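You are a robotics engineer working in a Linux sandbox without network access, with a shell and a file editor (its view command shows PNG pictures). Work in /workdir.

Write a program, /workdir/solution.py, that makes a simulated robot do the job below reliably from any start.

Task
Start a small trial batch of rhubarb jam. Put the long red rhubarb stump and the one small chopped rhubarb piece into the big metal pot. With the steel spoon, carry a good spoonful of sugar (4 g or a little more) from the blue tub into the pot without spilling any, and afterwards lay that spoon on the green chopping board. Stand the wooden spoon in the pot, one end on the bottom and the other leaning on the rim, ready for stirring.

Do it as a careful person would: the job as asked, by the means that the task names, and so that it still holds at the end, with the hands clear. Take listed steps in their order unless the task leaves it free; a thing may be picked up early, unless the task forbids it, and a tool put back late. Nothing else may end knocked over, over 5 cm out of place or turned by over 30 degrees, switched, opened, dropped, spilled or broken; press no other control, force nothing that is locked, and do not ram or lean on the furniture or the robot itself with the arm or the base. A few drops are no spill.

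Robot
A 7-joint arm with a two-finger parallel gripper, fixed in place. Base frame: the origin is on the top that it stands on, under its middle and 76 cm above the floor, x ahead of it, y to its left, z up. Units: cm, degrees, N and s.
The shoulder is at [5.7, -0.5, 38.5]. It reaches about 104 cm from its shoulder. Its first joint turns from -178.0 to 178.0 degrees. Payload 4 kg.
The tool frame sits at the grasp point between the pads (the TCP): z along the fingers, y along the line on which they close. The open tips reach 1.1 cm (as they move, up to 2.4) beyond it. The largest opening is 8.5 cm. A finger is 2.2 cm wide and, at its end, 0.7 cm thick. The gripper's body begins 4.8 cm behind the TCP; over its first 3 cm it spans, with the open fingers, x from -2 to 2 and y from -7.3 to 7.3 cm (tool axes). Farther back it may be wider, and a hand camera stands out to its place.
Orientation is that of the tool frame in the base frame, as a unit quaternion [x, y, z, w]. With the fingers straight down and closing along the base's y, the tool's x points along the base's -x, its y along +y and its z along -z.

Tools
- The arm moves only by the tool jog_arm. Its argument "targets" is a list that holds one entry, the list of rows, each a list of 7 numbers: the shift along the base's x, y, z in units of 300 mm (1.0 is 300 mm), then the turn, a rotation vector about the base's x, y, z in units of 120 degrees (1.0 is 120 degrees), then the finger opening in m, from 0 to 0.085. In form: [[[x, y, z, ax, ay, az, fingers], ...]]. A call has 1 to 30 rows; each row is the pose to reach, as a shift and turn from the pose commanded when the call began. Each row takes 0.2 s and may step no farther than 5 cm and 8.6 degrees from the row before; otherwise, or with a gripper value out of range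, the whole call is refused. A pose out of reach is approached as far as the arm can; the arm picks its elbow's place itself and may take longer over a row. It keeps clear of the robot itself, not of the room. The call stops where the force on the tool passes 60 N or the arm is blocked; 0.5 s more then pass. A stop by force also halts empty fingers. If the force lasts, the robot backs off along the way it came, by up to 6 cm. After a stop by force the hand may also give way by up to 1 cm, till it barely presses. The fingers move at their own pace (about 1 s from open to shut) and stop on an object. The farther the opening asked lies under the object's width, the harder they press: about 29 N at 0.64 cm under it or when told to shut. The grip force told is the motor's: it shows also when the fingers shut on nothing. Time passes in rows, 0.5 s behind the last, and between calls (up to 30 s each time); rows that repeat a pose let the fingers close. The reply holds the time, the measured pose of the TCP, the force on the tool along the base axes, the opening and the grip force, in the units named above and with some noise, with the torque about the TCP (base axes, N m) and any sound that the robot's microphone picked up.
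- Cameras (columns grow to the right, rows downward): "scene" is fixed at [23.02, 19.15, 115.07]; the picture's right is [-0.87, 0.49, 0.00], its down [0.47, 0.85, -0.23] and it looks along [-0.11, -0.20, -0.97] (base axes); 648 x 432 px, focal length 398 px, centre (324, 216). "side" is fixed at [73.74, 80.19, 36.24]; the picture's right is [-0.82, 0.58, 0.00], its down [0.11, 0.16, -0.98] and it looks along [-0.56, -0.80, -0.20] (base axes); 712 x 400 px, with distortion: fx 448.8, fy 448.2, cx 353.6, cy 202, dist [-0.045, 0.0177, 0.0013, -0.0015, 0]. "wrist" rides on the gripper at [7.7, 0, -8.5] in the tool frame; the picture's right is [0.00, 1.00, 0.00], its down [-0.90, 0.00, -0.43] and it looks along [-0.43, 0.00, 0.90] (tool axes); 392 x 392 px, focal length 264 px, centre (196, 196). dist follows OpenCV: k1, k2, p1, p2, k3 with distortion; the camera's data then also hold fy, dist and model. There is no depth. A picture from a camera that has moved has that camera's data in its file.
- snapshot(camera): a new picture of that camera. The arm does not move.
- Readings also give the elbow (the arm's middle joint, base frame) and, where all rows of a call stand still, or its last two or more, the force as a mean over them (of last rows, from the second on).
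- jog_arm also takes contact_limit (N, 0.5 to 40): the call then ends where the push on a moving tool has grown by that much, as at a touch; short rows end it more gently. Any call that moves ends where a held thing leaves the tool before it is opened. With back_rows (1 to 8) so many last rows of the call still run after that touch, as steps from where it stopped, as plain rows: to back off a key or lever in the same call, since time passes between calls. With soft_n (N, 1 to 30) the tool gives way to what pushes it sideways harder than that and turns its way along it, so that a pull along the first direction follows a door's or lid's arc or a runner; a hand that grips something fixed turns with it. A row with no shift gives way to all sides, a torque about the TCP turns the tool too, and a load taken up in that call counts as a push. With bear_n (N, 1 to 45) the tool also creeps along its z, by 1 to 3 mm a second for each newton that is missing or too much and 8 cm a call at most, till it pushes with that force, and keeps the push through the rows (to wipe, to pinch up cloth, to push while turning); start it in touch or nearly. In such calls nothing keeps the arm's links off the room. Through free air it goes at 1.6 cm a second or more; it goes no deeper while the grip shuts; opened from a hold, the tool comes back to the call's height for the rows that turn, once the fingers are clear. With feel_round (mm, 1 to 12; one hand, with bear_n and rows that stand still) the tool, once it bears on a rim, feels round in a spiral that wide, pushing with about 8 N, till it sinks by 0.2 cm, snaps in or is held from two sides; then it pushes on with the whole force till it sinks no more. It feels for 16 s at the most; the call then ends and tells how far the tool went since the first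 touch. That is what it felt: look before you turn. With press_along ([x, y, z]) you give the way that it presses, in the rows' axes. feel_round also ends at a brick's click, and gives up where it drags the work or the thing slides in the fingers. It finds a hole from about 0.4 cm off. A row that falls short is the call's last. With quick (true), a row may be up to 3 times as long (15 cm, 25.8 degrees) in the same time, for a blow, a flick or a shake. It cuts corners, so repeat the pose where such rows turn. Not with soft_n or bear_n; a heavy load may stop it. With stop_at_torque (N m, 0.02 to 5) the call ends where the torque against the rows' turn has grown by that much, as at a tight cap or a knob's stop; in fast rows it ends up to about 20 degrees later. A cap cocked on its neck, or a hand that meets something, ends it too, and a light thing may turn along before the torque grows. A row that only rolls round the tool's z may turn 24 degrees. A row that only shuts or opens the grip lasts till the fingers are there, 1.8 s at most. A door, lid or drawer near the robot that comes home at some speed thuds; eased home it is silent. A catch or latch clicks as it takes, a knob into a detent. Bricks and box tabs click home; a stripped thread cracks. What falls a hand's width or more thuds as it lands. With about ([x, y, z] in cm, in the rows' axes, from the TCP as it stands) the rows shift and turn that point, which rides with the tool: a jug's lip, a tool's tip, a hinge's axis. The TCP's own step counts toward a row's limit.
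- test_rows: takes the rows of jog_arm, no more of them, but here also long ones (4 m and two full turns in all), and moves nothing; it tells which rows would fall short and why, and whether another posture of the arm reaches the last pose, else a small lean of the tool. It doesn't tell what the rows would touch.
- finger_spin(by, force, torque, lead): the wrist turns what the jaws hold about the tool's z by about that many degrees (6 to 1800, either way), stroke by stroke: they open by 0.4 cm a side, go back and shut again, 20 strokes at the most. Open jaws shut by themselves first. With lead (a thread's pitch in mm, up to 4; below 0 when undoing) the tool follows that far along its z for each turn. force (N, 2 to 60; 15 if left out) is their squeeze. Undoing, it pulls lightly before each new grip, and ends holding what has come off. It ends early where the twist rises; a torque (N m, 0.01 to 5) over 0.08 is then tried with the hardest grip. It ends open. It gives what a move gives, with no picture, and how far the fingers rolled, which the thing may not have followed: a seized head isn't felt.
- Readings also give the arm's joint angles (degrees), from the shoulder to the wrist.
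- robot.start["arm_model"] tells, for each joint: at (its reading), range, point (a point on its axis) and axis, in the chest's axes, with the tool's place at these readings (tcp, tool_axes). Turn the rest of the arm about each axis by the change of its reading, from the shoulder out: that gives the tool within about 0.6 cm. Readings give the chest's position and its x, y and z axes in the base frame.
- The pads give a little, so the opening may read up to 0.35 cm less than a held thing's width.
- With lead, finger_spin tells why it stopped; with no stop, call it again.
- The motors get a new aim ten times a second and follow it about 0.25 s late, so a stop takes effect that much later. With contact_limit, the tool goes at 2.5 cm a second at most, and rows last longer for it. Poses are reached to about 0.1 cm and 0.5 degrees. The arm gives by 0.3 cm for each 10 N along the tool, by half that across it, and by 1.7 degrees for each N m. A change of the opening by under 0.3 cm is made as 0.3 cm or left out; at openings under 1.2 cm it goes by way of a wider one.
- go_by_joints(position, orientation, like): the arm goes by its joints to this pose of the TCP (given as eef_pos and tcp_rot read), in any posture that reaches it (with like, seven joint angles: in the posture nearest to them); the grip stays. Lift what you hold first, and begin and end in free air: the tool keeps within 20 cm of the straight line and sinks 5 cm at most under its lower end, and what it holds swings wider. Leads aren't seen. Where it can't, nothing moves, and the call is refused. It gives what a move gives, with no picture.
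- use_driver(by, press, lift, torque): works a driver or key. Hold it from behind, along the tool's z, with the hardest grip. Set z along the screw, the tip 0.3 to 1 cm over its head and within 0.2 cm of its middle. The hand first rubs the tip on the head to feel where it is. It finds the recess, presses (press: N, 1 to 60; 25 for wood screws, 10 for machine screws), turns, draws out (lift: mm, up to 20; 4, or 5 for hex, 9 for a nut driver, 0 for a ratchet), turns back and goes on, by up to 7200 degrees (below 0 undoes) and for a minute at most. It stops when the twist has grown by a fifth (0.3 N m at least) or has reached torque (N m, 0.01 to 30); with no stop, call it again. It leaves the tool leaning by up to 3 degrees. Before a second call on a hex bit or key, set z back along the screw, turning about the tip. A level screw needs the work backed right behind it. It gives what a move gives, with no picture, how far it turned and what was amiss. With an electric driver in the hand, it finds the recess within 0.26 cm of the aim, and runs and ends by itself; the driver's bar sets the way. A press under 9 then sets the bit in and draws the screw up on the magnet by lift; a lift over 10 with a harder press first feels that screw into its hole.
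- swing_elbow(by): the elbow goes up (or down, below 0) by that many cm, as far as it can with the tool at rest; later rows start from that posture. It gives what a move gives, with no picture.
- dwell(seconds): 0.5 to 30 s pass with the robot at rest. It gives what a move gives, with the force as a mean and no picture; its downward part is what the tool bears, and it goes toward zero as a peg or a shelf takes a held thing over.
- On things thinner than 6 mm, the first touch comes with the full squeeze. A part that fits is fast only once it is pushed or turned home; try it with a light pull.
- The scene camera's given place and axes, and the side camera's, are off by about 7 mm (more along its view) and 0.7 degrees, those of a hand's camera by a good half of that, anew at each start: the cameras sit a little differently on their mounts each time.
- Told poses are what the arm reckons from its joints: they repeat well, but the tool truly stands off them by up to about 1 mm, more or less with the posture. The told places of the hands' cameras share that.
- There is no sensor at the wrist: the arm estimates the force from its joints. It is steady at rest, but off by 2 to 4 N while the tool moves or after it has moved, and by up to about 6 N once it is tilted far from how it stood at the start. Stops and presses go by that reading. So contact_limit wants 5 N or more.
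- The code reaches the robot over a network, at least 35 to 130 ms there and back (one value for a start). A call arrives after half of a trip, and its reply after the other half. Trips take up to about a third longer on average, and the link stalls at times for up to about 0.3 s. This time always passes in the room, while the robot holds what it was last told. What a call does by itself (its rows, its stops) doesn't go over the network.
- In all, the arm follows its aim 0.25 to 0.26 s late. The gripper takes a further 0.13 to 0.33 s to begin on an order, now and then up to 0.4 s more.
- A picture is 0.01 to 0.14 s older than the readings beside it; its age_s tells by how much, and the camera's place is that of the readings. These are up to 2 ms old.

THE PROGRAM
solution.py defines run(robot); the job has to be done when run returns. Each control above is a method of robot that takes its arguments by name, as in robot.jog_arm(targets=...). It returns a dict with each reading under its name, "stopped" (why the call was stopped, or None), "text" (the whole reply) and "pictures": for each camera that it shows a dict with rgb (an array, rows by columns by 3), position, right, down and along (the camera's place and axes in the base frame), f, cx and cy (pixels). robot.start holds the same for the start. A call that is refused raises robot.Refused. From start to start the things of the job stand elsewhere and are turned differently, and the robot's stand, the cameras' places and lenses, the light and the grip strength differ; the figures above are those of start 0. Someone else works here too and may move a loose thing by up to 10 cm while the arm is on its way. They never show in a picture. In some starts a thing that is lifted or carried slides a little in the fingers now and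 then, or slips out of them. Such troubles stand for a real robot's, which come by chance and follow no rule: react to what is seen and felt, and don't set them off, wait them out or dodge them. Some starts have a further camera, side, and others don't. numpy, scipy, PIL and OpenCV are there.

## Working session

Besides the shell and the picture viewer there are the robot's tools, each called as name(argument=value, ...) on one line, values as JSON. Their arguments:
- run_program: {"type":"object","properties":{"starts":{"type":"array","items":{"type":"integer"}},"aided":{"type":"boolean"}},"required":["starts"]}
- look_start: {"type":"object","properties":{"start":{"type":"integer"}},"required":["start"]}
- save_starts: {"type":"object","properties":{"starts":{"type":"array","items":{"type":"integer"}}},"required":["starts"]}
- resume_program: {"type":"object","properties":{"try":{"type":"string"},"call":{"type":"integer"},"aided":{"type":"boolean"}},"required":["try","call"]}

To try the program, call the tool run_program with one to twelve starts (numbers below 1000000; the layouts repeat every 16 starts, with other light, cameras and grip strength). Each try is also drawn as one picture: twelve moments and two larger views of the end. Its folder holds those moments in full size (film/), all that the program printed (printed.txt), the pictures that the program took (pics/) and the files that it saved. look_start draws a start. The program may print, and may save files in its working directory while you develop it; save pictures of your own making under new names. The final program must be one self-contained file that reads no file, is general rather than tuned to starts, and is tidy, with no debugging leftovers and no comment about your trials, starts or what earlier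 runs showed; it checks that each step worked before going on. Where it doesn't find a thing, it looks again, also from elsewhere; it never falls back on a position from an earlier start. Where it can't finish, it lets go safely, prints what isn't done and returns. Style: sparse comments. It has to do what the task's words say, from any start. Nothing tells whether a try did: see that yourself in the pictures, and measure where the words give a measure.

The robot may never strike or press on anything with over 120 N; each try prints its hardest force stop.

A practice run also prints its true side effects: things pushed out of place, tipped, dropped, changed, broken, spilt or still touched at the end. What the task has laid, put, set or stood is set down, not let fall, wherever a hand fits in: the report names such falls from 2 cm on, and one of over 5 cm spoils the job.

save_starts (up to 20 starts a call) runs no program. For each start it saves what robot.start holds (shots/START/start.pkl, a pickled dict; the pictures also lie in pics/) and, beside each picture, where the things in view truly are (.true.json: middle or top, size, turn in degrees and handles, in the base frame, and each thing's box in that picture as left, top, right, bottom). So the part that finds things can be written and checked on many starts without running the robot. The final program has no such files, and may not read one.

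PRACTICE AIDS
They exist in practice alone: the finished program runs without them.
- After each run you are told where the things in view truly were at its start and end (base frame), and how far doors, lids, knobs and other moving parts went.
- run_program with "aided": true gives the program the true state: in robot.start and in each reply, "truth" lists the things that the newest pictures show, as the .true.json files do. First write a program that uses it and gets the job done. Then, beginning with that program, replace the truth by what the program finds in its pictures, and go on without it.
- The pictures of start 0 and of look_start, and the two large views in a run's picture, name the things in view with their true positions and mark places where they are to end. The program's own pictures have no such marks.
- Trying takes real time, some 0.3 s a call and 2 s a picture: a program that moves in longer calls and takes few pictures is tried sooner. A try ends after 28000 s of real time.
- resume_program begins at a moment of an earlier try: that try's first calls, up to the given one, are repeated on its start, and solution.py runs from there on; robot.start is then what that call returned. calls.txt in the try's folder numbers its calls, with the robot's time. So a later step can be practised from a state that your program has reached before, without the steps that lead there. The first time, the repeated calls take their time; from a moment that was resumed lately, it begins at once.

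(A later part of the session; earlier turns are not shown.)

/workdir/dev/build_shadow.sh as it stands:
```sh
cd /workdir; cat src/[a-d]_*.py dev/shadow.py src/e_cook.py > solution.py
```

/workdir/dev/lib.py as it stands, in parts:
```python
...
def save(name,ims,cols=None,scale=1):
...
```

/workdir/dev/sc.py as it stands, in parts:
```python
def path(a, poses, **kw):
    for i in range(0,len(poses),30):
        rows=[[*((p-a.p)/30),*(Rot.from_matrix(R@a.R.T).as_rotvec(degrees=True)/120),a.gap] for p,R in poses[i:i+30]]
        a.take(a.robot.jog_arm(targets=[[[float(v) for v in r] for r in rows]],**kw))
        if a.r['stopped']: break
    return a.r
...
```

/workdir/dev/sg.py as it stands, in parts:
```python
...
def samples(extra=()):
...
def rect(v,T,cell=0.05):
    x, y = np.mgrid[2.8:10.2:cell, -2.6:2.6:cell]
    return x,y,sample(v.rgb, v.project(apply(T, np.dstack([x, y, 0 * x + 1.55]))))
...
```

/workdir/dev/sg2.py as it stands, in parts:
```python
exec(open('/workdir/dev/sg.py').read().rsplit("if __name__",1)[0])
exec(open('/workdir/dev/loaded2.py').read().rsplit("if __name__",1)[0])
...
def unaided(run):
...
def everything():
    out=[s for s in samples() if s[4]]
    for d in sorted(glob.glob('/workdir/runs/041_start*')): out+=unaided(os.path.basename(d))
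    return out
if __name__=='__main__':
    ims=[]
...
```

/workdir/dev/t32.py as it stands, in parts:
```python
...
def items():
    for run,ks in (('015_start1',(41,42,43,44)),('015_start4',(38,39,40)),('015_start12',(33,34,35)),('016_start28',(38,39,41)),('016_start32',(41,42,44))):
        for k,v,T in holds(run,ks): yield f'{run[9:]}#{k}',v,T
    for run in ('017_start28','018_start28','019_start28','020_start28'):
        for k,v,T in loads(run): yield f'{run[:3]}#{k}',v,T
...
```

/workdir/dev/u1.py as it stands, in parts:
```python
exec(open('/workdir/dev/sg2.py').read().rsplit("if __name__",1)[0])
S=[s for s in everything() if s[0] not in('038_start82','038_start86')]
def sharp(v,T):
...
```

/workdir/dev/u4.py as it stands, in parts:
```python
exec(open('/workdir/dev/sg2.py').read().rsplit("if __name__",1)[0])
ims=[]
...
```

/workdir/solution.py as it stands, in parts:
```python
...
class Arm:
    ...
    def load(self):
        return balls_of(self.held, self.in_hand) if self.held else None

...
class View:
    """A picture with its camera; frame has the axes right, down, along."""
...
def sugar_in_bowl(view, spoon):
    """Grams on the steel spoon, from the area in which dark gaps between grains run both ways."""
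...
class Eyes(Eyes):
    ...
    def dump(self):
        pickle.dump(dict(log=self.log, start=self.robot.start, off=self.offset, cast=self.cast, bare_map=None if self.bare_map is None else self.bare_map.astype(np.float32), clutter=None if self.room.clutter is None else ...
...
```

run_program(starts=[133,134,135,136,137,138,139,140,141,142,143,148], aided=true)

```text
start 133: the program ran to its end; ended at 187 s after 101 calls; force stops 0; side effects: spilled 5 ml or g; spilled 5 ml, and the words allow no drop; dessert spoon is still touched; something was spilt; picture: runs/047_start133/film.png
truly, at the start (base frame, cm): rhubarb stump middle [40.0, 23.3, 1.7], turned -76.0 degrees; stock pot middle [33.0, -9.0, 8.0], turned -45.0 degrees; rhubarb piece middle [32.2, 29.3, 1.6], turned -55.0 degrees; spoon middle [10.9, 34.5, 0.9], turned 80.0 degrees; sugar tub middle [18.0, -25.0, 7.3], turned -90.0 degrees; chopping board middle [32.6, 32.9, 0.4], turned -89.0 degrees; wooden spoon middle [32.0, 13.0, 0.8], turned 0.0 degrees; pot top [33.0, -9.0, 0.5], turned -45.0 degrees
truly, at the end (base frame, cm): rhubarb stump middle [40.0, 23.3, 1.7], turned -76.0 degrees; stock pot middle [33.0, -9.0, 8.0], turned -45.0 degrees; rhubarb piece middle [32.2, 29.3, 1.6], turned -55.0 degrees; spoon middle [17.9, -32.4, 24.8], turned 80.0 degrees; sugar tub middle [18.0, -25.0, 7.3], turned -90.0 degrees; chopping board middle [32.6, 32.9, 0.4], turned -89.0 degrees; wooden spoon middle [32.0, 13.0, 0.8], turned 0.0 degrees; pot top [33.0, -9.0, 0.5], turned -45.0 degrees
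truly, parts that move: shutter button slides from 0 (shut) to 2 (open) mm: -0 at the start, -0 to -0 on the way, -0 at the end; bucket handle turns from 0 (shut) to 251 (open) degrees: -0 at the start, -0 to -0 on the way, -0 at the end
about 4.7 g; pitch 46 high 0; moved 0.00

start 134: the program ran to its end; ended at 208 s after 103 calls; force stops 0; side effects: spilled 5 ml or g; spilled 5 ml, and the words allow no drop; dessert spoon is still touched; something was spilt; picture: runs/047_start134/film.png
truly, at the start (base frame, cm): rhubarb stump middle [40.0, 23.3, 1.7], turned -76.0 degrees; stock pot middle [33.0, -9.0, 8.0], turned -45.0 degrees; rhubarb piece middle [32.2, 29.3, 1.6], turned -55.0 degrees; spoon middle [13.7, 27.6, 0.9], turned -90.0 degrees; sugar tub middle [18.0, -25.0, 7.3], turned -90.0 degrees; chopping board middle [32.6, 32.9, 0.4], turned -89.0 degrees; wooden spoon middle [32.0, 13.0, 0.8], turned 0.0 degrees; pot top [33.0, -9.0, 0.5], turned -45.0 degrees
truly, at the end (base frame, cm): rhubarb stump middle [40.0, 23.3, 1.7], turned -76.0 degrees; stock pot middle [33.0, -9.0, 8.0], turned -45.0 degrees; rhubarb piece middle [32.2, 29.3, 1.6], turned -55.0 degrees; spoon middle [25.3, -25.2, 24.9], turned -170.0 degrees; sugar tub middle [18.0, -25.0, 7.3], turned -90.0 degrees; chopping board middle [32.6, 32.9, 0.4], turned -89.0 degrees; wooden spoon middle [32.0, 13.0, 0.8], turned 0.0 degrees
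truly, parts that move: shutter button slides from 0 (shut) to 2 (open) mm: -0 at the start, -0 to -0 on the way, -0 at the end
about 4.6 g; pitch 46 high 0; moved 0.00

start 135: the program ran to its end; ended at 201 s after 102 calls; force stops 0; side effects: spilled 7 ml or g; spilled 7 ml, and the words allow no drop; dessert spoon is still touched; something was spilt; picture: runs/047_start135/film.png
truly, at the start (base frame, cm): rhubarb stump middle [40.0, 23.3, 1.7], turned -76.0 degrees; stock pot middle [33.0, -9.0, 8.0], turned -45.0 degrees; rhubarb piece middle [32.2, 29.3, 1.6], turned -55.0 degrees; spoon middle [-4.9, 36.8, 0.9], turned -160.0 degrees; sugar tub middle [18.0, -25.0, 7.3], turned -90.0 degrees; chopping board middle [32.6, 32.9, 0.4], turned -89.0 degrees; wooden spoon middle [32.0, 13.0, 0.8], turned 0.0 degrees; pot top [33.0, -9.0, 0.5], turned -45.0 degrees
truly, at the end (base frame, cm): rhubarb stump middle [40.0, 23.3, 1.7], turned -76.0 degrees; stock pot middle [33.0, -9.0, 8.0], turned -45.0 degrees; rhubarb piece middle [32.2, 29.3, 1.6], turned -55.0 degrees; spoon middle [25.5, -25.0, 24.7], turned -170.0 degrees; sugar tub middle [18.0, -25.0, 7.3], turned -90.0 degrees; chopping board middle [32.6, 32.9, 0.4], turned -89.0 degrees; wooden spoon middle [32.0, 13.0, 0.8], turned 0.0 degrees; pot top [33.0, -9.0, 0.5], turned -45.0 degrees
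truly, parts that move: shutter button slides from 0 (shut) to 2 (open) mm: -0 at the start, -0 to -0 on the way, -0 at the end; bucket handle turns from 0 (shut) to 251 (open) degrees: -0 at the start, -0 to -0 on the way, -0 at the end
about 5.6 g; pitch 46 high 0; moved 0.00

start 136: the program ran to its end; ended at 187 s after 101 calls; force stops 0; side effects: spilled 5 ml or g; spilled 5 ml, and the words allow no drop; dessert spoon is still touched; something was spilt; picture: runs/047_start136/film.png
truly, at the start (base frame, cm): rhubarb stump middle [40.0, 23.3, 1.7], turned -76.0 degrees; stock pot middle [33.0, -9.0, 8.0], turned -45.0 degrees; rhubarb piece middle [32.2, 29.3, 1.6], turned -55.0 degrees; spoon middle [1.6, 35.3, 0.9], turned 106.0 degrees; sugar tub middle [18.0, -25.0, 7.3], turned -90.0 degrees; chopping board middle [32.6, 32.9, 0.4], turned -89.0 degrees; wooden spoon middle [32.0, 13.0, 0.8], turned 0.0 degrees; pot top [33.0, -9.0, 0.5], turned -45.0 degrees
truly, at the end (base frame, cm): rhubarb stump middle [40.0, 23.3, 1.7], turned -76.0 degrees; stock pot middle [33.0, -9.0, 8.0], turned -45.0 degrees; rhubarb piece middle [32.2, 29.3, 1.6], turned -55.0 degrees; spoon middle [25.6, -25.0, 24.8], turned -170.0 degrees; sugar tub middle [18.0, -25.0, 7.3], turned -90.0 degrees; chopping board middle [32.6, 32.9, 0.4], turned -89.0 degrees; wooden spoon middle [32.0, 13.0, 0.8], turned 0.0 degrees; pot top [33.0, -9.0, 0.5], turned -45.0 degrees
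truly, parts that move: shutter button slides from 0 (shut) to 2 (open) mm: -0 at the start, -0 to -0 on the way, -0 at the end
about 4.2 g; pitch 46 high 0; moved 0.50

start 137: the program ran to its end; ended at 215 s after 112 calls; force stops 0; side effects: spilled 5 ml or g; spilled 5 ml, and the words allow no drop; dessert spoon is still touched; something was spilt; picture: runs/047_start137/film.png
truly, at the start (base frame, cm): rhubarb stump middle [40.0, 23.3, 1.7], turned -76.0 degrees; stock pot middle [33.0, -9.0, 8.0], turned -45.0 degrees; rhubarb piece middle [32.2, 29.3, 1.6], turned -55.0 degrees; spoon middle [1.9, 38.2, 0.9], turned -11.0 degrees; sugar tub middle [18.0, -25.0, 7.3], turned -90.0 degrees; chopping board middle [32.6, 32.9, 0.4], turned -89.0 degrees; wooden spoon middle [32.0, 13.0, 0.8], turned 0.0 degrees; pot top [33.0, -9.0, 0.5], turned -45.0 degrees
truly, at the end (base frame, cm): rhubarb stump middle [40.0, 23.3, 1.7], turned -76.0 degrees; stock pot middle [33.0, -9.0, 8.0], turned -45.0 degrees; rhubarb piece middle [32.2, 29.3, 1.6], turned -55.0 degrees; spoon middle [25.1, -23.1, 24.7], turned -154.0 degrees; sugar tub middle [18.0, -25.0, 7.3], turned -90.0 degrees; chopping board middle [32.6, 32.9, 0.4], turned -89.0 degrees; wooden spoon middle [32.0, 13.0, 0.8], turned 0.0 degrees; pot top [33.0, -9.0, 0.5], turned -45.0 degrees
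truly, parts that move: shutter button slides from 0 (shut) to 2 (open) mm: -0 at the start, -0 to -0 on the way, -0 at the end; bucket handle turns from 0 (shut) to 251 (open) degrees: -0 at the start, -0 to -0 on the way, -0 at the end
setback: the steel spoon slipped out of the fingers
about 3.1 g; pitch 46 high 0; moved 0.05

start 138: the program ran to its end; ended at 193 s after 100 calls; force stops 0; side effects: spilled 6 ml or g; spilled 6 ml, and the words allow no drop; dessert spoon is still touched; something was spilt; picture: runs/047_start138/film.png
truly, at the start (base frame, cm): rhubarb stump middle [40.0, 28.3, 1.7], turned -76.0 degrees; stock pot middle [33.0, -4.0, 8.0], turned -45.0 degrees; rhubarb piece middle [32.2, 34.3, 1.6], turned -55.0 degrees; spoon middle [6.2, 27.3, 0.9], turned 128.0 degrees; sugar tub middle [18.0, -20.0, 7.3], turned -90.0 degrees; chopping board middle [32.6, 37.9, 0.4], turned -89.0 degrees; wooden spoon middle [32.0, 18.0, 0.8], turned 0.0 degrees; pot top [33.0, -4.0, 0.5], turned -45.0 degrees; rhubarb stalk middle [29.8, 63.7, 20.2], turned -89.0 degrees; rhubarb stalk middle [22.1, 67.8, 26.8], turned -81.0 degrees; rhubarb stalk middle [20.4, 65.2, 19.9], turned -140.0 degrees; rhubarb stalk middle [23.9, 63.9, 14.2], turned -85.0 degrees; rhubarb stalk middle [32.3, 71.1, 20.7], turned -71.0 degrees
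truly, at the end (base frame, cm): rhubarb stump middle [40.0, 28.3, 1.7], turned -76.0 degrees; stock pot middle [33.0, -4.0, 8.0], turned -45.0 degrees; rhubarb piece middle [32.2, 34.3, 1.6], turned -55.0 degrees; spoon middle [21.7, -13.5, 24.7], turned -130.0 degrees; sugar tub middle [18.0, -20.0, 7.3], turned -90.0 degrees; chopping board middle [32.6, 37.9, 0.4], turned -89.0 degrees; wooden spoon middle [32.0, 18.0, 0.8], turned 0.0 degrees; pot top [33.0, -4.0, 0.5], turned -45.0 degrees
truly, parts that move: shutter button slides from 0 (shut) to 2 (open) mm: -0 at the start, -0 to -0 on the way, -0 at the end; bucket handle turns from 0 (shut) to 251 (open) degrees: -0 at the start, -0 to -0 on the way, -0 at the end
about 4.4 g; pitch 46 high 0; moved 0.00

start 139: the program ran to its end; ended at 199 s after 104 calls; force stops 0; side effects: spilled 5 ml or g; spilled 5 ml, and the words allow no drop; dessert spoon is still touched; something was spilt; picture: runs/047_start139/film.png
truly, at the start (base frame, cm): rhubarb stump middle [40.0, 23.3, 1.7], turned -76.0 degrees; stock pot middle [33.0, -9.0, 8.0], turned -45.0 degrees; rhubarb piece middle [32.2, 29.3, 1.6], turned -55.0 degrees; spoon middle [5.3, 28.3, 0.9], turned -37.0 degrees; sugar tub middle [18.0, -25.0, 7.3], turned -90.0 degrees; chopping board middle [32.6, 32.9, 0.4], turned -89.0 degrees; wooden spoon middle [32.0, 13.0, 0.8], turned 0.0 degrees; pot top [33.0, -9.0, 0.5], turned -45.0 degrees
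truly, at the end (base frame, cm): rhubarb stump middle [40.0, 23.3, 1.7], turned -76.0 degrees; stock pot middle [33.0, -9.0, 8.0], turned -45.0 degrees; rhubarb piece middle [32.2, 29.3, 1.6], turned -55.0 degrees; spoon middle [18.1, -32.2, 24.6], turned 80.0 degrees; sugar tub middle [18.0, -25.0, 7.3], turned -90.0 degrees; chopping board middle [32.6, 32.9, 0.4], turned -89.0 degrees; wooden spoon middle [32.0, 13.0, 0.8], turned 0.0 degrees; pot top [33.0, -9.0, 0.5], turned -45.0 degrees
truly, parts that move: shutter button slides from 0 (shut) to 2 (open) mm: -0 at the start, -0 to -0 on the way, -0 at the end
about 4.3 g; pitch 46 high 0; moved 0.00

start 140: the program ran to its end; ended at 162 s after 82 calls; force stops 0; side effects: spilled 5 ml or g; spilled 5 ml, and the words allow no drop; dessert spoon is still touched; something was spilt; picture: runs/047_start140/film.png
truly, at the start (base frame, cm): rhubarb stump middle [40.0, 28.3, 1.7], turned -76.0 degrees; stock pot middle [33.0, -4.0, 8.0], turned -45.0 degrees; rhubarb piece middle [32.2, 34.3, 1.6], turned -55.0 degrees; spoon middle [9.1, 33.7, 0.9], turned 163.0 degrees; sugar tub middle [18.0, -20.0, 7.3], turned -90.0 degrees; chopping board middle [32.6, 37.9, 0.4], turned -89.0 degrees; wooden spoon middle [32.0, 18.0, 0.8], turned 0.0 degrees; pot top [33.0, -4.0, 0.5], turned -45.0 degrees; rhubarb stalk middle [29.8, 63.7, 20.2], turned -89.0 degrees
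truly, at the end (base frame, cm): rhubarb stump middle [40.0, 28.3, 1.7], turned -76.0 degrees; stock pot middle [33.0, -4.0, 8.0], turned -45.0 degrees; rhubarb piece middle [32.2, 34.3, 1.6], turned -55.0 degrees; spoon middle [18.2, -27.2, 24.8], turned 81.0 degrees; sugar tub middle [18.0, -20.0, 7.3], turned -90.0 degrees; chopping board middle [32.6, 37.9, 0.4], turned -89.0 degrees; wooden spoon middle [32.0, 18.0, 0.8], turned 0.0 degrees; pot top [33.0, -4.0, 0.5], turned -45.0 degrees
truly, parts that move: shutter button slides from 0 (shut) to 2 (open) mm: -0 at the start, -0 to -0 on the way, -0 at the end
about 4.5 g; pitch 46 high 0; moved 0.11

start 141: the program ran to its end; ended at 202 s after 105 calls; force stops 0; side effects: spilled 7 ml or g; spilled 7 ml, and the words allow no drop; dessert spoon is still touched; something was spilt; picture: runs/047_start141/film.png
truly, at the start (base frame, cm): rhubarb stump middle [40.0, 28.3, 1.7], turned -76.0 degrees; stock pot middle [33.0, -4.0, 8.0], turned -45.0 degrees; rhubarb piece middle [32.2, 34.3, 1.6], turned -55.0 degrees; spoon middle [7.7, 35.7, 0.9], turned -128.0 degrees; sugar tub middle [18.0, -20.0, 7.3], turned -90.0 degrees; chopping board middle [32.6, 37.9, 0.4], turned -89.0 degrees; wooden spoon middle [32.0, 18.0, 0.8], turned 0.0 degrees; pot top [33.0, -4.0, 0.5], turned -45.0 degrees
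truly, at the end (base frame, cm): rhubarb stump middle [40.0, 28.3, 1.7], turned -76.0 degrees; stock pot middle [33.0, -4.0, 8.0], turned -45.0 degrees; rhubarb piece middle [32.2, 34.3, 1.6], turned -55.0 degrees; spoon middle [25.3, -18.3, 24.7], turned -155.0 degrees; sugar tub middle [18.0, -20.0, 7.3], turned -90.0 degrees; chopping board middle [32.6, 37.9, 0.4], turned -89.0 degrees; wooden spoon middle [32.0, 18.0, 0.8], turned 0.0 degrees; pot top [33.0, -4.0, 0.5], turned -45.0 degrees
truly, parts that move: shutter button slides from 0 (shut) to 2 (open) mm: -0 at the start, -0 to -0 on the way, -0 at the end
setback: the steel spoon slipped out of the fingers
setback: the steel spoon has been moved
about 5.2 g; pitch 46 high 0; moved 0.00

start 142: the program ran to its end; ended at 200 s after 104 calls; force stops 0; side effects: spilled 5 ml or g; spilled 5 ml, and the words allow no drop; dessert spoon is still touched; something was spilt; picture: runs/047_start142/film.png
truly, at the start (base frame, cm): rhubarb stump middle [40.0, 23.3, 1.7], turned -76.0 degrees; stock pot middle [33.0, -9.0, 8.0], turned -45.0 degrees; rhubarb piece middle [32.2, 29.3, 1.6], turned -55.0 degrees; spoon middle [5.0, 39.7, 0.9], turned 176.0 degrees; sugar tub middle [18.0, -25.0, 7.3], turned -90.0 degrees; chopping board middle [32.6, 32.9, 0.4], turned -89.0 degrees; wooden spoon middle [32.0, 13.0, 0.8], turned 0.0 degrees; pot top [33.0, -9.0, 0.5], turned -45.0 degrees
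truly, at the end (base frame, cm): rhubarb stump middle [40.0, 23.3, 1.7], turned -76.0 degrees; stock pot middle [33.0, -9.0, 8.0], turned -45.0 degrees; rhubarb piece middle [32.2, 29.3, 1.6], turned -55.0 degrees; spoon middle [18.2, -32.5, 24.6], turned 80.0 degrees; sugar tub middle [18.0, -25.0, 7.3], turned -90.0 degrees; chopping board middle [32.6, 32.9, 0.4], turned -89.0 degrees; wooden spoon middle [32.0, 13.0, 0.8], turned 0.0 degrees; pot top [33.0, -9.0, 0.5], turned -45.0 degrees
truly, parts that move: shutter button slides from 0 (shut) to 2 (open) mm: -0 at the start, -0 to -0 on the way, -0 at the end; bucket handle turns from 0 (shut) to 251 (open) degrees: -0 at the start, -0 to -0 on the way, -0 at the end
about 4.0 g; pitch 46 high 0; moved 0.00

start 143: the program ran to its end; ended at 202 s after 103 calls; force stops 0; side effects: spilled 7 ml or g; spilled 7 ml, and the words allow no drop; dessert spoon is still touched; something was spilt; picture: runs/047_start143/film.png
truly, at the start (base frame, cm): rhubarb stump middle [40.0, 18.3, 1.7], turned -76.0 degrees; stock pot middle [33.0, -14.0, 8.0], turned -45.0 degrees; rhubarb piece middle [32.2, 24.3, 1.6], turned -55.0 degrees; spoon middle [4.0, 31.1, 0.9], turned -33.0 degrees; sugar tub middle [18.0, -30.0, 7.3], turned -90.0 degrees; chopping board middle [32.6, 27.9, 0.4], turned -89.0 degrees; wooden spoon middle [32.0, 8.0, 0.8], turned 0.0 degrees; pot top [33.0, -14.0, 0.5], turned -45.0 degrees
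truly, at the end (base frame, cm): rhubarb stump middle [40.0, 18.3, 1.7], turned -76.0 degrees; stock pot middle [33.0, -14.0, 8.0], turned -45.0 degrees; rhubarb piece middle [32.2, 24.3, 1.6], turned -55.0 degrees; spoon middle [10.6, -29.9, 24.7], turned 11.0 degrees; sugar tub middle [18.0, -30.0, 7.3], turned -90.0 degrees; chopping board middle [32.6, 27.9, 0.4], turned -89.0 degrees; wooden spoon middle [32.0, 8.0, 0.8], turned 0.0 degrees; pot top [33.0, -14.0, 0.5], turned -45.0 degrees
truly, parts that move: shutter button slides from 0 (shut) to 2 (open) mm: -0 at the start, -0 to -0 on the way, -0 at the end; bucket handle turns from 0 (shut) to 251 (open) degrees: -0 at the start, -0 to -0 on the way, -0 at the end
about 6.4 g; pitch 46 high 0; moved 0.00

start 148: the program ran to its end; ended at 139 s after 80 calls; force stops 0; side effects: spilled 4 ml or g; spilled 4 ml, and the words allow no drop; dessert spoon is still touched; something was spilt; picture: runs/047_start148/film.png
truly, at the start (base frame, cm): rhubarb stump middle [16.7, 40.0, 1.7], turned 14.0 degrees; stock pot middle [49.0, 33.0, 8.0], turned 45.0 degrees; rhubarb piece middle [10.7, 32.2, 1.6], turned 35.0 degrees; spoon middle [22.9, 1.4, 0.9], turned -175.0 degrees; sugar tub middle [65.0, 18.0, 7.3], turned 0.0 degrees; chopping board middle [7.1, 32.6, 0.4], turned 1.0 degrees; wooden spoon middle [27.0, 32.0, 0.8], turned 90.0 degrees; pot top [49.0, 33.0, 0.5], turned 45.0 degrees
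truly, at the end (base frame, cm): rhubarb stump middle [16.7, 40.0, 1.7], turned 14.0 degrees; stock pot middle [49.0, 33.0, 8.0], turned 45.0 degrees; rhubarb piece middle [10.7, 32.2, 1.6], turned 35.0 degrees; spoon middle [57.6, 17.8, 24.7], turned -10.0 degrees; sugar tub middle [65.0, 18.0, 7.3], turned 0.0 degrees; chopping board middle [7.1, 32.6, 0.4], turned 1.0 degrees; wooden spoon middle [27.0, 32.0, 0.8], turned 90.0 degrees; pot top [49.0, 33.0, 0.5], turned 45.0 degrees
truly, parts that move: shutter button slides from 0 (shut) to 2 (open) mm: -0 at the start, -0 to -0 on the way, -0 at the end
about 2.9 g; pitch 46 high 0; moved 0.93
```

```bash
cd /workdir && python3 - <<'EOF'
import json
W=json.load(open('dev/weights.json'))
for s,w in zip([133,134,135,136,137,138,139,140,141,142,143,148],[5,5,7,5,5,6,5,5,7,5,7,4]): W[f'047_start{s}']=w
json.dump(W,open('dev/weights.json','w'))
EOF
sh dev/build_shadow.sh; cat dev/data_test.py >> solution.py; echo 'PITCH = 52' >> solution.py; python3 -c "import solution"
```

```text
(no output)
```

run_program(starts=[149,150,151,152,153,154,156,157,158,160,164,172], aided=true)

```text
start 149: the program ran to its end; ended at 188 s after 102 calls; force stops 0; side effects: spilled 4 ml or g; spilled 4 ml, and the words allow no drop; dessert spoon is still touched; something was spilt; picture: runs/048_start149/film.png
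truly, at the start (base frame, cm): rhubarb stump middle [40.0, 23.3, 1.7], turned -76.0 degrees; stock pot middle [33.0, -9.0, 8.0], turned -45.0 degrees; rhubarb piece middle [32.2, 29.3, 1.6], turned -55.0 degrees; spoon middle [10.9, 34.5, 0.9], turned 80.0 degrees; sugar tub middle [18.0, -25.0, 7.3], turned -90.0 degrees; chopping board middle [32.6, 32.9, 0.4], turned -89.0 degrees; wooden spoon middle [32.0, 13.0, 0.8], turned 0.0 degrees; pot top [33.0, -9.0, 0.5], turned -45.0 degrees
truly, at the end (base frame, cm): rhubarb stump middle [40.0, 23.3, 1.7], turned -76.0 degrees; stock pot middle [33.0, -9.0, 8.0], turned -45.0 degrees; rhubarb piece middle [32.2, 29.3, 1.6], turned -55.0 degrees; spoon middle [18.1, -32.5, 24.7], turned 81.0 degrees; sugar tub middle [18.0, -25.0, 7.3], turned -90.0 degrees; chopping board middle [32.6, 32.9, 0.4], turned -89.0 degrees; wooden spoon middle [32.0, 13.0, 0.8], turned 0.0 degrees; pot top [33.0, -9.0, 0.5], turned -45.0 degrees
truly, parts that move: shutter button slides from 0 (shut) to 2 (open) mm: -0 at the start, -0 to -0 on the way, -0 at the end
about 2.7 g; pitch 52 high 0; moved 0.00

start 150: the program ran to its end; ended at 198 s after 101 calls; force stops 0; side effects: spilled 3 ml or g; spilled 3 ml, and the words allow no drop; dessert spoon is still touched; something was spilt; picture: runs/048_start150/film.png
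truly, at the start (base frame, cm): rhubarb stump middle [40.0, 23.3, 1.7], turned -76.0 degrees; stock pot middle [33.0, -9.0, 8.0], turned -45.0 degrees; rhubarb piece middle [32.2, 29.3, 1.6], turned -55.0 degrees; spoon middle [13.7, 27.6, 0.9], turned -90.0 degrees; sugar tub middle [18.0, -25.0, 7.3], turned -90.0 degrees; chopping board middle [32.6, 32.9, 0.4], turned -89.0 degrees; wooden spoon middle [32.0, 13.0, 0.8], turned 0.0 degrees; pot top [33.0, -9.0, 0.5], turned -45.0 degrees
truly, at the end (base frame, cm): rhubarb stump middle [40.0, 23.3, 1.7], turned -76.0 degrees; stock pot middle [33.0, -9.0, 8.0], turned -45.0 degrees; rhubarb piece middle [32.2, 29.3, 1.6], turned -55.0 degrees; spoon middle [17.9, -32.4, 24.7], turned 80.0 degrees; sugar tub middle [18.0, -25.0, 7.3], turned -90.0 degrees; chopping board middle [32.6, 32.9, 0.4], turned -89.0 degrees; wooden spoon middle [32.0, 13.0, 0.8], turned 0.0 degrees; pot top [33.0, -9.0, 0.5], turned -45.0 degrees
truly, parts that move: bucket handle turns from 0 (shut) to 251 (open) degrees: -0 at the start, -0 to -0 on the way, -0 at the end; shutter button slides from 0 (shut) to 2 (open) mm: -0 at the start, -0 to -0 on the way, -0 at the end
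about 3.3 g; pitch 52 high 0; moved 0.00

start 151: the program ran to its end; ended at 190 s after 104 calls; force stops 0; side effects: spilled 1 ml, and the words allow no drop; dessert spoon is still touched; picture: runs/048_start151/film.png
truly, at the start (base frame, cm): rhubarb stump middle [40.0, 23.3, 1.7], turned -76.0 degrees; stock pot middle [33.0, -9.0, 8.0], turned -45.0 degrees; rhubarb piece middle [32.2, 29.3, 1.6], turned -55.0 degrees; spoon middle [-4.9, 36.8, 0.9], turned -160.0 degrees; sugar tub middle [18.0, -25.0, 7.3], turned -90.0 degrees; chopping board middle [32.6, 32.9, 0.4], turned -89.0 degrees; wooden spoon middle [32.0, 13.0, 0.8], turned 0.0 degrees; pot top [33.0, -9.0, 0.5], turned -45.0 degrees
truly, at the end (base frame, cm): rhubarb stump middle [40.0, 23.3, 1.7], turned -76.0 degrees; stock pot middle [33.0, -9.0, 8.0], turned -45.0 degrees; rhubarb piece middle [32.2, 29.3, 1.6], turned -55.0 degrees; spoon middle [18.0, -32.0, 24.7], turned 80.0 degrees; sugar tub middle [18.0, -25.0, 7.3], turned -90.0 degrees; chopping board middle [32.6, 32.9, 0.4], turned -89.0 degrees; wooden spoon middle [32.0, 13.0, 0.8], turned 0.0 degrees; pot top [33.0, -9.0, 0.5], turned -45.0 degrees
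truly, parts that move: shutter button slides from 0 (shut) to 2 (open) mm: -0 at the start, -0 to -0 on the way, -0 at the end; bucket handle turns from 0 (shut) to 251 (open) degrees: -0 at the start, -0 to -0 on the way, -0 at the end
about 1.8 g; pitch 52 high 0; moved 1.32

start 152: the program ran to its end; ended at 188 s after 102 calls; force stops 0; side effects: spilled 4 ml or g; spilled 4 ml, and the words allow no drop; dessert spoon is still touched; something was spilt; picture: runs/048_start152/film.png
truly, at the start (base frame, cm): rhubarb stump middle [40.0, 23.3, 1.7], turned -76.0 degrees; stock pot middle [33.0, -9.0, 8.0], turned -45.0 degrees; rhubarb piece middle [32.2, 29.3, 1.6], turned -55.0 degrees; spoon middle [1.6, 35.3, 0.9], turned 106.0 degrees; sugar tub middle [18.0, -25.0, 7.3], turned -90.0 degrees; chopping board middle [32.6, 32.9, 0.4], turned -89.0 degrees; wooden spoon middle [32.0, 13.0, 0.8], turned 0.0 degrees; pot top [33.0, -9.0, 0.5], turned -45.0 degrees; rhubarb stalk middle [29.8, 58.7, 20.2], turned -89.0 degrees
truly, at the end (base frame, cm): rhubarb stump middle [40.0, 23.3, 1.7], turned -76.0 degrees; stock pot middle [33.0, -9.0, 8.0], turned -45.0 degrees; rhubarb piece middle [32.2, 29.3, 1.6], turned -55.0 degrees; spoon middle [18.0, -32.3, 24.7], turned 80.0 degrees; sugar tub middle [18.0, -25.0, 7.3], turned -90.0 degrees; chopping board middle [32.6, 32.9, 0.4], turned -89.0 degrees; wooden spoon middle [32.0, 13.0, 0.8], turned 0.0 degrees; pot top [33.0, -9.0, 0.5], turned -45.0 degrees
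truly, parts that move: bucket handle turns from 0 (shut) to 251 (open) degrees: -0 at the start, -0 to -0 on the way, -0 at the end; shutter button slides from 0 (shut) to 2 (open) mm: -0 at the start, -0 to -0 on the way, -0 at the end
about 3.3 g; pitch 52 high 0; moved 0.00

start 153: the program ran to its end; ended at 189 s after 102 calls; force stops 0; side effects: spilled 2 ml, and the words allow no drop; dessert spoon is still touched; something was spilt; picture: runs/048_start153/film.png
truly, at the start (base frame, cm): rhubarb stump middle [40.0, 23.3, 1.7], turned -76.0 degrees; stock pot middle [33.0, -9.0, 8.0], turned -45.0 degrees; rhubarb piece middle [32.2, 29.3, 1.6], turned -55.0 degrees; spoon middle [1.9, 38.2, 0.9], turned -11.0 degrees; sugar tub middle [18.0, -25.0, 7.3], turned -90.0 degrees; chopping board middle [32.6, 32.9, 0.4], turned -89.0 degrees; wooden spoon middle [32.0, 13.0, 0.8], turned 0.0 degrees; pot top [33.0, -9.0, 0.5], turned -45.0 degrees
truly, at the end (base frame, cm): rhubarb stump middle [40.0, 23.3, 1.7], turned -76.0 degrees; stock pot middle [33.0, -9.0, 8.0], turned -45.0 degrees; rhubarb piece middle [32.2, 29.3, 1.6], turned -55.0 degrees; spoon middle [18.1, -32.4, 24.6], turned 80.0 degrees; sugar tub middle [18.0, -25.0, 7.3], turned -90.0 degrees; chopping board middle [32.6, 32.9, 0.4], turned -89.0 degrees; wooden spoon middle [32.0, 13.0, 0.8], turned 0.0 degrees; pot top [33.0, -9.0, 0.5], turned -45.0 degrees
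truly, parts that move: shutter button slides from 0 (shut) to 2 (open) mm: -0 at the start, -0 to -0 on the way, -0 at the end; bucket handle turns from 0 (shut) to 251 (open) degrees: -0 at the start, -0 to -0 on the way, -0 at the end
about 1.8 g; pitch 52 high 0; moved 0.01

start 154: the program ran to its end; ended at 188 s after 103 calls; force stops 0; side effects: spilled 3 ml or g; spilled 3 ml, and the words allow no drop; dessert spoon is still touched; something was spilt; picture: runs/048_start154/film.png
truly, at the start (base frame, cm): rhubarb stump middle [40.0, 28.3, 1.7], turned -76.0 degrees; stock pot middle [33.0, -4.0, 8.0], turned -45.0 degrees; rhubarb piece middle [32.2, 34.3, 1.6], turned -55.0 degrees; spoon middle [6.2, 27.3, 0.9], turned 128.0 degrees; sugar tub middle [18.0, -20.0, 7.3], turned -90.0 degrees; chopping board middle [32.6, 37.9, 0.4], turned -89.0 degrees; wooden spoon middle [32.0, 18.0, 0.8], turned 0.0 degrees; pot top [33.0, -4.0, 0.5], turned -45.0 degrees; rhubarb stalk middle [22.1, 67.8, 26.8], turned -81.0 degrees; rhubarb stalk middle [29.8, 63.7, 20.2], turned -89.0 degrees; rhubarb stalk middle [20.4, 65.2, 19.9], turned -140.0 degrees; rhubarb stalk middle [17.3, 69.8, 19.9], turned 171.0 degrees; rhubarb stalk middle [16.0, 72.0, 22.8], turned -92.0 degrees; rhubarb stalk middle [23.9, 63.9, 14.2], turned -85.0 degrees; rhubarb stalk middle [26.2, 72.6, 23.6], turned -17.0 degrees; rhubarb stalk middle [31.3, 72.0, 24.1], turned -28.0 degrees
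truly, at the end (base frame, cm): rhubarb stump middle [40.0, 28.3, 1.7], turned -76.0 degrees; stock pot middle [33.0, -4.0, 8.0], turned -45.0 degrees; rhubarb piece middle [32.2, 34.3, 1.6], turned -55.0 degrees; spoon middle [18.1, -27.5, 24.7], turned 80.0 degrees; sugar tub middle [18.0, -20.0, 7.3], turned -90.0 degrees; chopping board middle [32.6, 37.9, 0.4], turned -89.0 degrees; wooden spoon middle [32.0, 18.0, 0.8], turned 0.0 degrees; pot top [33.0, -4.0, 0.5], turned -45.0 degrees
truly, parts that move: shutter button slides from 0 (shut) to 2 (open) mm: -0 at the start, -0 to -0 on the way, -0 at the end; bucket handle turns from 0 (shut) to 251 (open) degrees: -0 at the start, -0 to -0 on the way, -0 at the end
about 3.1 g; pitch 52 high 0; moved 0.00

start 156: the program ran to its end; ended at 154 s after 84 calls; force stops 0; side effects: spilled 4 ml or g; spilled 4 ml, and the words allow no drop; dessert spoon is still touched; something was spilt; picture: runs/048_start156/film.png
truly, at the start (base frame, cm): rhubarb stump middle [40.0, 28.3, 1.7], turned -76.0 degrees; stock pot middle [33.0, -4.0, 8.0], turned -45.0 degrees; rhubarb piece middle [32.2, 34.3, 1.6], turned -55.0 degrees; spoon middle [9.1, 33.7, 0.9], turned 163.0 degrees; sugar tub middle [18.0, -20.0, 7.3], turned -90.0 degrees; chopping board middle [32.6, 37.9, 0.4], turned -89.0 degrees; wooden spoon middle [32.0, 18.0, 0.8], turned 0.0 degrees; pot top [33.0, -4.0, 0.5], turned -45.0 degrees; rhubarb stalk middle [22.1, 67.8, 26.8], turned -81.0 degrees; rhubarb stalk middle [29.8, 63.7, 20.2], turned -89.0 degrees; rhubarb stalk middle [20.4, 65.2, 19.9], turned -140.0 degrees; rhubarb stalk middle [17.3, 69.8, 19.9], turned 171.0 degrees; rhubarb stalk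 middle [26.2, 72.6, 23.6], turned -17.0 degrees; rhubarb stalk middle [31.3, 72.0, 24.1], turned -28.0 degrees; rhubarb stalk middle [16.0, 72.0, 22.8], turned -92.0 degrees; rhubarb stalk middle [23.9, 63.9, 14.2], turned -85.0 degrees
truly, at the end (base frame, cm): rhubarb stump middle [40.0, 28.3, 1.7], turned -76.0 degrees; stock pot middle [33.0, -4.0, 8.0], turned -45.0 degrees; rhubarb piece middle [32.2, 34.3, 1.6], turned -55.0 degrees; spoon middle [18.2, -27.4, 24.7], turned 79.0 degrees; sugar tub middle [18.0, -20.0, 7.3], turned -90.0 degrees; chopping board middle [32.6, 37.9, 0.4], turned -89.0 degrees; wooden spoon middle [32.0, 18.0, 0.8], turned 0.0 degrees; pot top [33.0, -4.0, 0.5], turned -45.0 degrees
truly, parts that move: shutter button slides from 0 (shut) to 2 (open) mm: -0 at the start, -0 to -0 on the way, -0 at the end
about 4.3 g; pitch 52 high 0; moved 0.05

start 157: the program ran to its end; ended at 257 s after 135 calls; force stops 0; side effects: spilled 3 ml, and the words allow no drop; dessert spoon is still touched; something was spilt; picture: runs/048_start157/film.png
truly, at the start (base frame, cm): rhubarb stump middle [40.0, 28.3, 1.7], turned -76.0 degrees; stock pot middle [33.0, -4.0, 8.0], turned -45.0 degrees; rhubarb piece middle [32.2, 34.3, 1.6], turned -55.0 degrees; spoon middle [7.7, 35.7, 0.9], turned -127.0 degrees; sugar tub middle [18.0, -20.0, 7.3], turned -90.0 degrees; chopping board middle [32.6, 37.9, 0.4], turned -89.0 degrees; wooden spoon middle [32.0, 18.0, 0.8], turned 0.0 degrees; pot top [33.0, -4.0, 0.5], turned -45.0 degrees
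truly, at the end (base frame, cm): rhubarb stump middle [40.0, 28.3, 1.7], turned -76.0 degrees; stock pot middle [33.0, -4.0, 8.0], turned -45.0 degrees; rhubarb piece middle [32.2, 34.3, 1.6], turned -55.0 degrees; spoon middle [10.2, -19.9, 24.7], turned 9.0 degrees; sugar tub middle [18.0, -20.0, 7.3], turned -90.0 degrees; chopping board middle [32.6, 37.9, 0.4], turned -89.0 degrees; wooden spoon middle [32.0, 18.0, 0.8], turned 0.0 degrees; pot top [33.0, -4.0, 0.5], turned -45.0 degrees
truly, parts that move: bucket handle turns from 0 (shut) to 251 (open) degrees: -0 at the start, -0 to -0 on the way, -0 at the end; shutter button slides from 0 (shut) to 2 (open) mm: -0 at the start, -0 to -0 on the way, -0 at the end
setback: the fingers missed the steel spoon
setback: no clear way for the arm
about 1.8 g; pitch 52 high 0; moved 0.00

start 158: the program ran to its end; ended at 205 s after 103 calls; force stops 0; side effects: spilled 3 ml, and the words allow no drop; dessert spoon is still touched; something was spilt; picture: runs/048_start158/film.png
truly, at the start (base frame, cm): rhubarb stump middle [40.0, 23.3, 1.7], turned -76.0 degrees; stock pot middle [33.0, -9.0, 8.0], turned -45.0 degrees; rhubarb piece middle [32.2, 29.3, 1.6], turned -55.0 degrees; spoon middle [5.0, 39.7, 0.9], turned 176.0 degrees; sugar tub middle [18.0, -25.0, 7.3], turned -90.0 degrees; chopping board middle [32.6, 32.9, 0.4], turned -89.0 degrees; wooden spoon middle [32.0, 13.0, 0.8], turned 0.0 degrees; pot top [33.0, -9.0, 0.5], turned -45.0 degrees; rhubarb stalk middle [29.8, 58.7, 20.2], turned -89.0 degrees; rhubarb stalk middle [22.1, 62.8, 26.8], turned -81.0 degrees; rhubarb stalk middle [20.4, 60.2, 19.9], turned -140.0 degrees; rhubarb stalk middle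 [31.3, 67.0, 24.1], turned -28.0 degrees; rhubarb stalk middle [26.2, 67.6, 23.6], turned -17.0 degrees; rhubarb stalk middle [32.3, 66.1, 20.7], turned -71.0 degrees; rhubarb stalk middle [23.9, 58.9, 14.2], turned -85.0 degrees; rhubarb stalk middle [17.3, 64.8, 19.9], turned 171.0 degrees
truly, at the end (base frame, cm): rhubarb stump middle [40.0, 23.3, 1.7], turned -76.0 degrees; stock pot middle [33.0, -9.0, 8.0], turned -45.0 degrees; rhubarb piece middle [32.2, 29.3, 1.6], turned -55.0 degrees; spoon middle [25.3, -25.2, 24.6], turned -170.0 degrees; sugar tub middle [18.0, -25.0, 7.3], turned -90.0 degrees; chopping board middle [32.6, 32.9, 0.4], turned -89.0 degrees; wooden spoon middle [32.0, 13.0, 0.8], turned 0.0 degrees; pot top [33.0, -9.0, 0.5], turned -45.0 degrees
truly, parts that move: shutter button slides from 0 (shut) to 2 (open) mm: -0 at the start, -0 to -0 on the way, -0 at the end; bucket handle turns from 0 (shut) to 251 (open) degrees: -0 at the start, -0 to -0 on the way, -0 at the end
about 2.5 g; pitch 52 high 0; moved 0.10

start 160: the program ran to its end; ended at 194 s after 100 calls; force stops 0; side effects: spilled 2 ml, and the words allow no drop; dessert spoon is still touched; something was spilt; picture: runs/048_start160/film.png
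truly, at the start (base frame, cm): rhubarb stump middle [40.0, 18.3, 1.7], turned -76.0 degrees; stock pot middle [33.0, -14.0, 8.0], turned -45.0 degrees; rhubarb piece middle [32.2, 24.3, 1.6], turned -55.0 degrees; spoon middle [-4.0, 26.6, 0.9], turned -90.0 degrees; sugar tub middle [18.0, -30.0, 7.3], turned -90.0 degrees; chopping board middle [32.6, 27.9, 0.4], turned -89.0 degrees; wooden spoon middle [32.0, 8.0, 0.8], turned 0.0 degrees; pot top [33.0, -14.0, 0.5], turned -45.0 degrees
truly, at the end (base frame, cm): rhubarb stump middle [40.0, 18.3, 1.7], turned -76.0 degrees; stock pot middle [33.0, -14.0, 8.0], turned -45.0 degrees; rhubarb piece middle [32.2, 24.3, 1.6], turned -55.0 degrees; spoon middle [12.9, -35.4, 24.7], turned 34.0 degrees; sugar tub middle [18.0, -30.0, 7.3], turned -90.0 degrees; chopping board middle [32.6, 27.9, 0.4], turned -89.0 degrees; wooden spoon middle [32.0, 8.0, 0.8], turned 0.0 degrees; pot top [33.0, -14.0, 0.5], turned -45.0 degrees
truly, parts that move: shutter button slides from 0 (shut) to 2 (open) mm: -0 at the start, -0 to -0 on the way, -0 at the end; bucket handle turns from 0 (shut) to 251 (open) degrees: -0 at the start, -0 to -0 on the way, -0 at the end
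setback: the steel spoon slipped out of the fingers
about 1.7 g; pitch 52 high 0; moved 0.04

start 164: the program ran to its end; ended at 138 s after 81 calls; force stops 0; side effects: spilled 2 ml, and the words allow no drop; dessert spoon is still touched; something was spilt; picture: runs/048_start164/film.png
truly, at the start (base frame, cm): rhubarb stump middle [16.7, 40.0, 1.7], turned 14.0 degrees; stock pot middle [49.0, 33.0, 8.0], turned 45.0 degrees; rhubarb piece middle [10.7, 32.2, 1.6], turned 35.0 degrees; spoon middle [22.9, 1.4, 0.9], turned -175.0 degrees; sugar tub middle [65.0, 18.0, 7.3], turned 0.0 degrees; chopping board middle [7.1, 32.6, 0.4], turned 1.0 degrees; wooden spoon middle [27.0, 32.0, 0.8], turned 90.0 degrees; pot top [49.0, 33.0, 0.5], turned 45.0 degrees
truly, at the end (base frame, cm): rhubarb stump middle [16.7, 40.0, 1.7], turned 14.0 degrees; stock pot middle [49.0, 33.0, 8.0], turned 45.0 degrees; rhubarb piece middle [10.7, 32.2, 1.6], turned 35.0 degrees; spoon middle [57.6, 17.9, 24.7], turned -10.0 degrees; sugar tub middle [65.0, 18.0, 7.3], turned 0.0 degrees; chopping board middle [7.1, 32.6, 0.4], turned 1.0 degrees; wooden spoon middle [27.0, 32.0, 0.8], turned 90.0 degrees; pot top [49.0, 33.0, 0.5], turned 45.0 degrees
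truly, parts that move: shutter button slides from 0 (shut) to 2 (open) mm: -0 at the start, -0 to -0 on the way, -0 at the end
about 3.2 g; pitch 52 high 0; moved 0.00

start 172: the program ran to its end; ended at 160 s after 82 calls; force stops 0; side effects: spilled 3 ml or g; spilled 3 ml, and the words allow no drop; dessert spoon is still touched; something was spilt; picture: runs/048_start172/film.png
truly, at the start (base frame, cm): rhubarb stump middle [40.0, 28.3, 1.7], turned -76.0 degrees; stock pot middle [33.0, -4.0, 8.0], turned -45.0 degrees; rhubarb piece middle [32.2, 34.3, 1.6], turned -55.0 degrees; spoon middle [9.1, 33.7, 0.9], turned 163.0 degrees; sugar tub middle [18.0, -20.0, 7.3], turned -90.0 degrees; chopping board middle [32.6, 37.9, 0.4], turned -89.0 degrees; wooden spoon middle [32.0, 18.0, 0.8], turned 0.0 degrees; pot top [33.0, -4.0, 0.5], turned -45.0 degrees
truly, at the end (base frame, cm): rhubarb stump middle [40.0, 28.3, 1.7], turned -76.0 degrees; stock pot middle [33.0, -4.0, 8.0], turned -45.0 degrees; rhubarb piece middle [32.2, 34.3, 1.6], turned -55.0 degrees; spoon middle [16.0, -27.2, 24.7], turned 65.0 degrees; sugar tub middle [18.0, -20.0, 7.3], turned -90.0 degrees; chopping board middle [32.6, 37.9, 0.4], turned -89.0 degrees; wooden spoon middle [32.0, 18.0, 0.8], turned 0.0 degrees; pot top [33.0, -4.0, 0.5], turned -45.0 degrees
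about 3.0 g; pitch 52 high 0; moved 0.00
```

```bash
cd /workdir && cp dev/final_041.py solution.py && python3 - <<'EOF'
import json
W=json.load(open('dev/weights.json'))
for s,w in zip([149,150,151,152,153,154,156,157,158,160,164,172],[4,3.25,1.2,4,2,3.25,4,2.75,2.75,2,2,3.25]): W[f'048_start{s}']=w
json.dump(W,open('dev/weights.json','w'))
EOF
cat > dev/sg3.py <<'EOF'
exec(open('/workdir/dev/sg2.py').read().rsplit("if __name__",1)[0])
def data():
    f='/tmp/sg3.pkl'
    if not os.path.exists(f):
        D=[]
        S=samples()
        for run,w in W.items():
            if run in('038_start82','038_start86'): continue
            s=[a for a in S if a[0]==run and a[3] is not None]
            e=dict(run=run,w=w)
            if run[:3] in('047','048') or run[:3]>'048':
                for tag,a in zip(('empty','loaded','turned'),s): e[tag]=(a[1].__dict__,a[2])
            else: e['loaded']=(s[-1][1].__dict__,s[-1][2])
            D.append(e)
        for d in sorted(glob.glob('/workdir/runs/041_start*')):
            for run,v,T,g,w in unaided(os.path.basename(d)): D.append(dict(run=run,w=w,loaded=(v.__dict__,T)))
        pickle.dump(D,open(f,'wb'))
    D=pickle.load(open(f,'rb'))
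    for e in D:
        for k in('empty','loaded','turned'):
            if k in e:
                v=View.__new__(View); v.__dict__=e[k][0]; e[k]=(v,e[k][1])
    return D
if __name__=='__main__':
    ims=[]
    for e in sorted([e for e in data() if 'empty' in e],key=lambda e:e['w']):
        for k in('empty','loaded','turned'):
            im=cv2.resize(rect(*e[k])[2][::-1].clip(0,255).astype(np.uint8),None,fx=1.5,fy=1.5,interpolation=cv2.INTER_CUBIC) if k in e else np.zeros((10,10,3))
            if k in e: cv2.putText(im,f"{e['run'][9:]} {e['w']} ({sugar_in_bowl(*e[k]):.1f})",(2,215),0,.45,(0,255,0),1)
            ims.append(im)
    save('pick',ims,12)
EOF
rm -f /tmp/sg3.pkl; python3 dev/sg3.py
```

```text
(no output)
```

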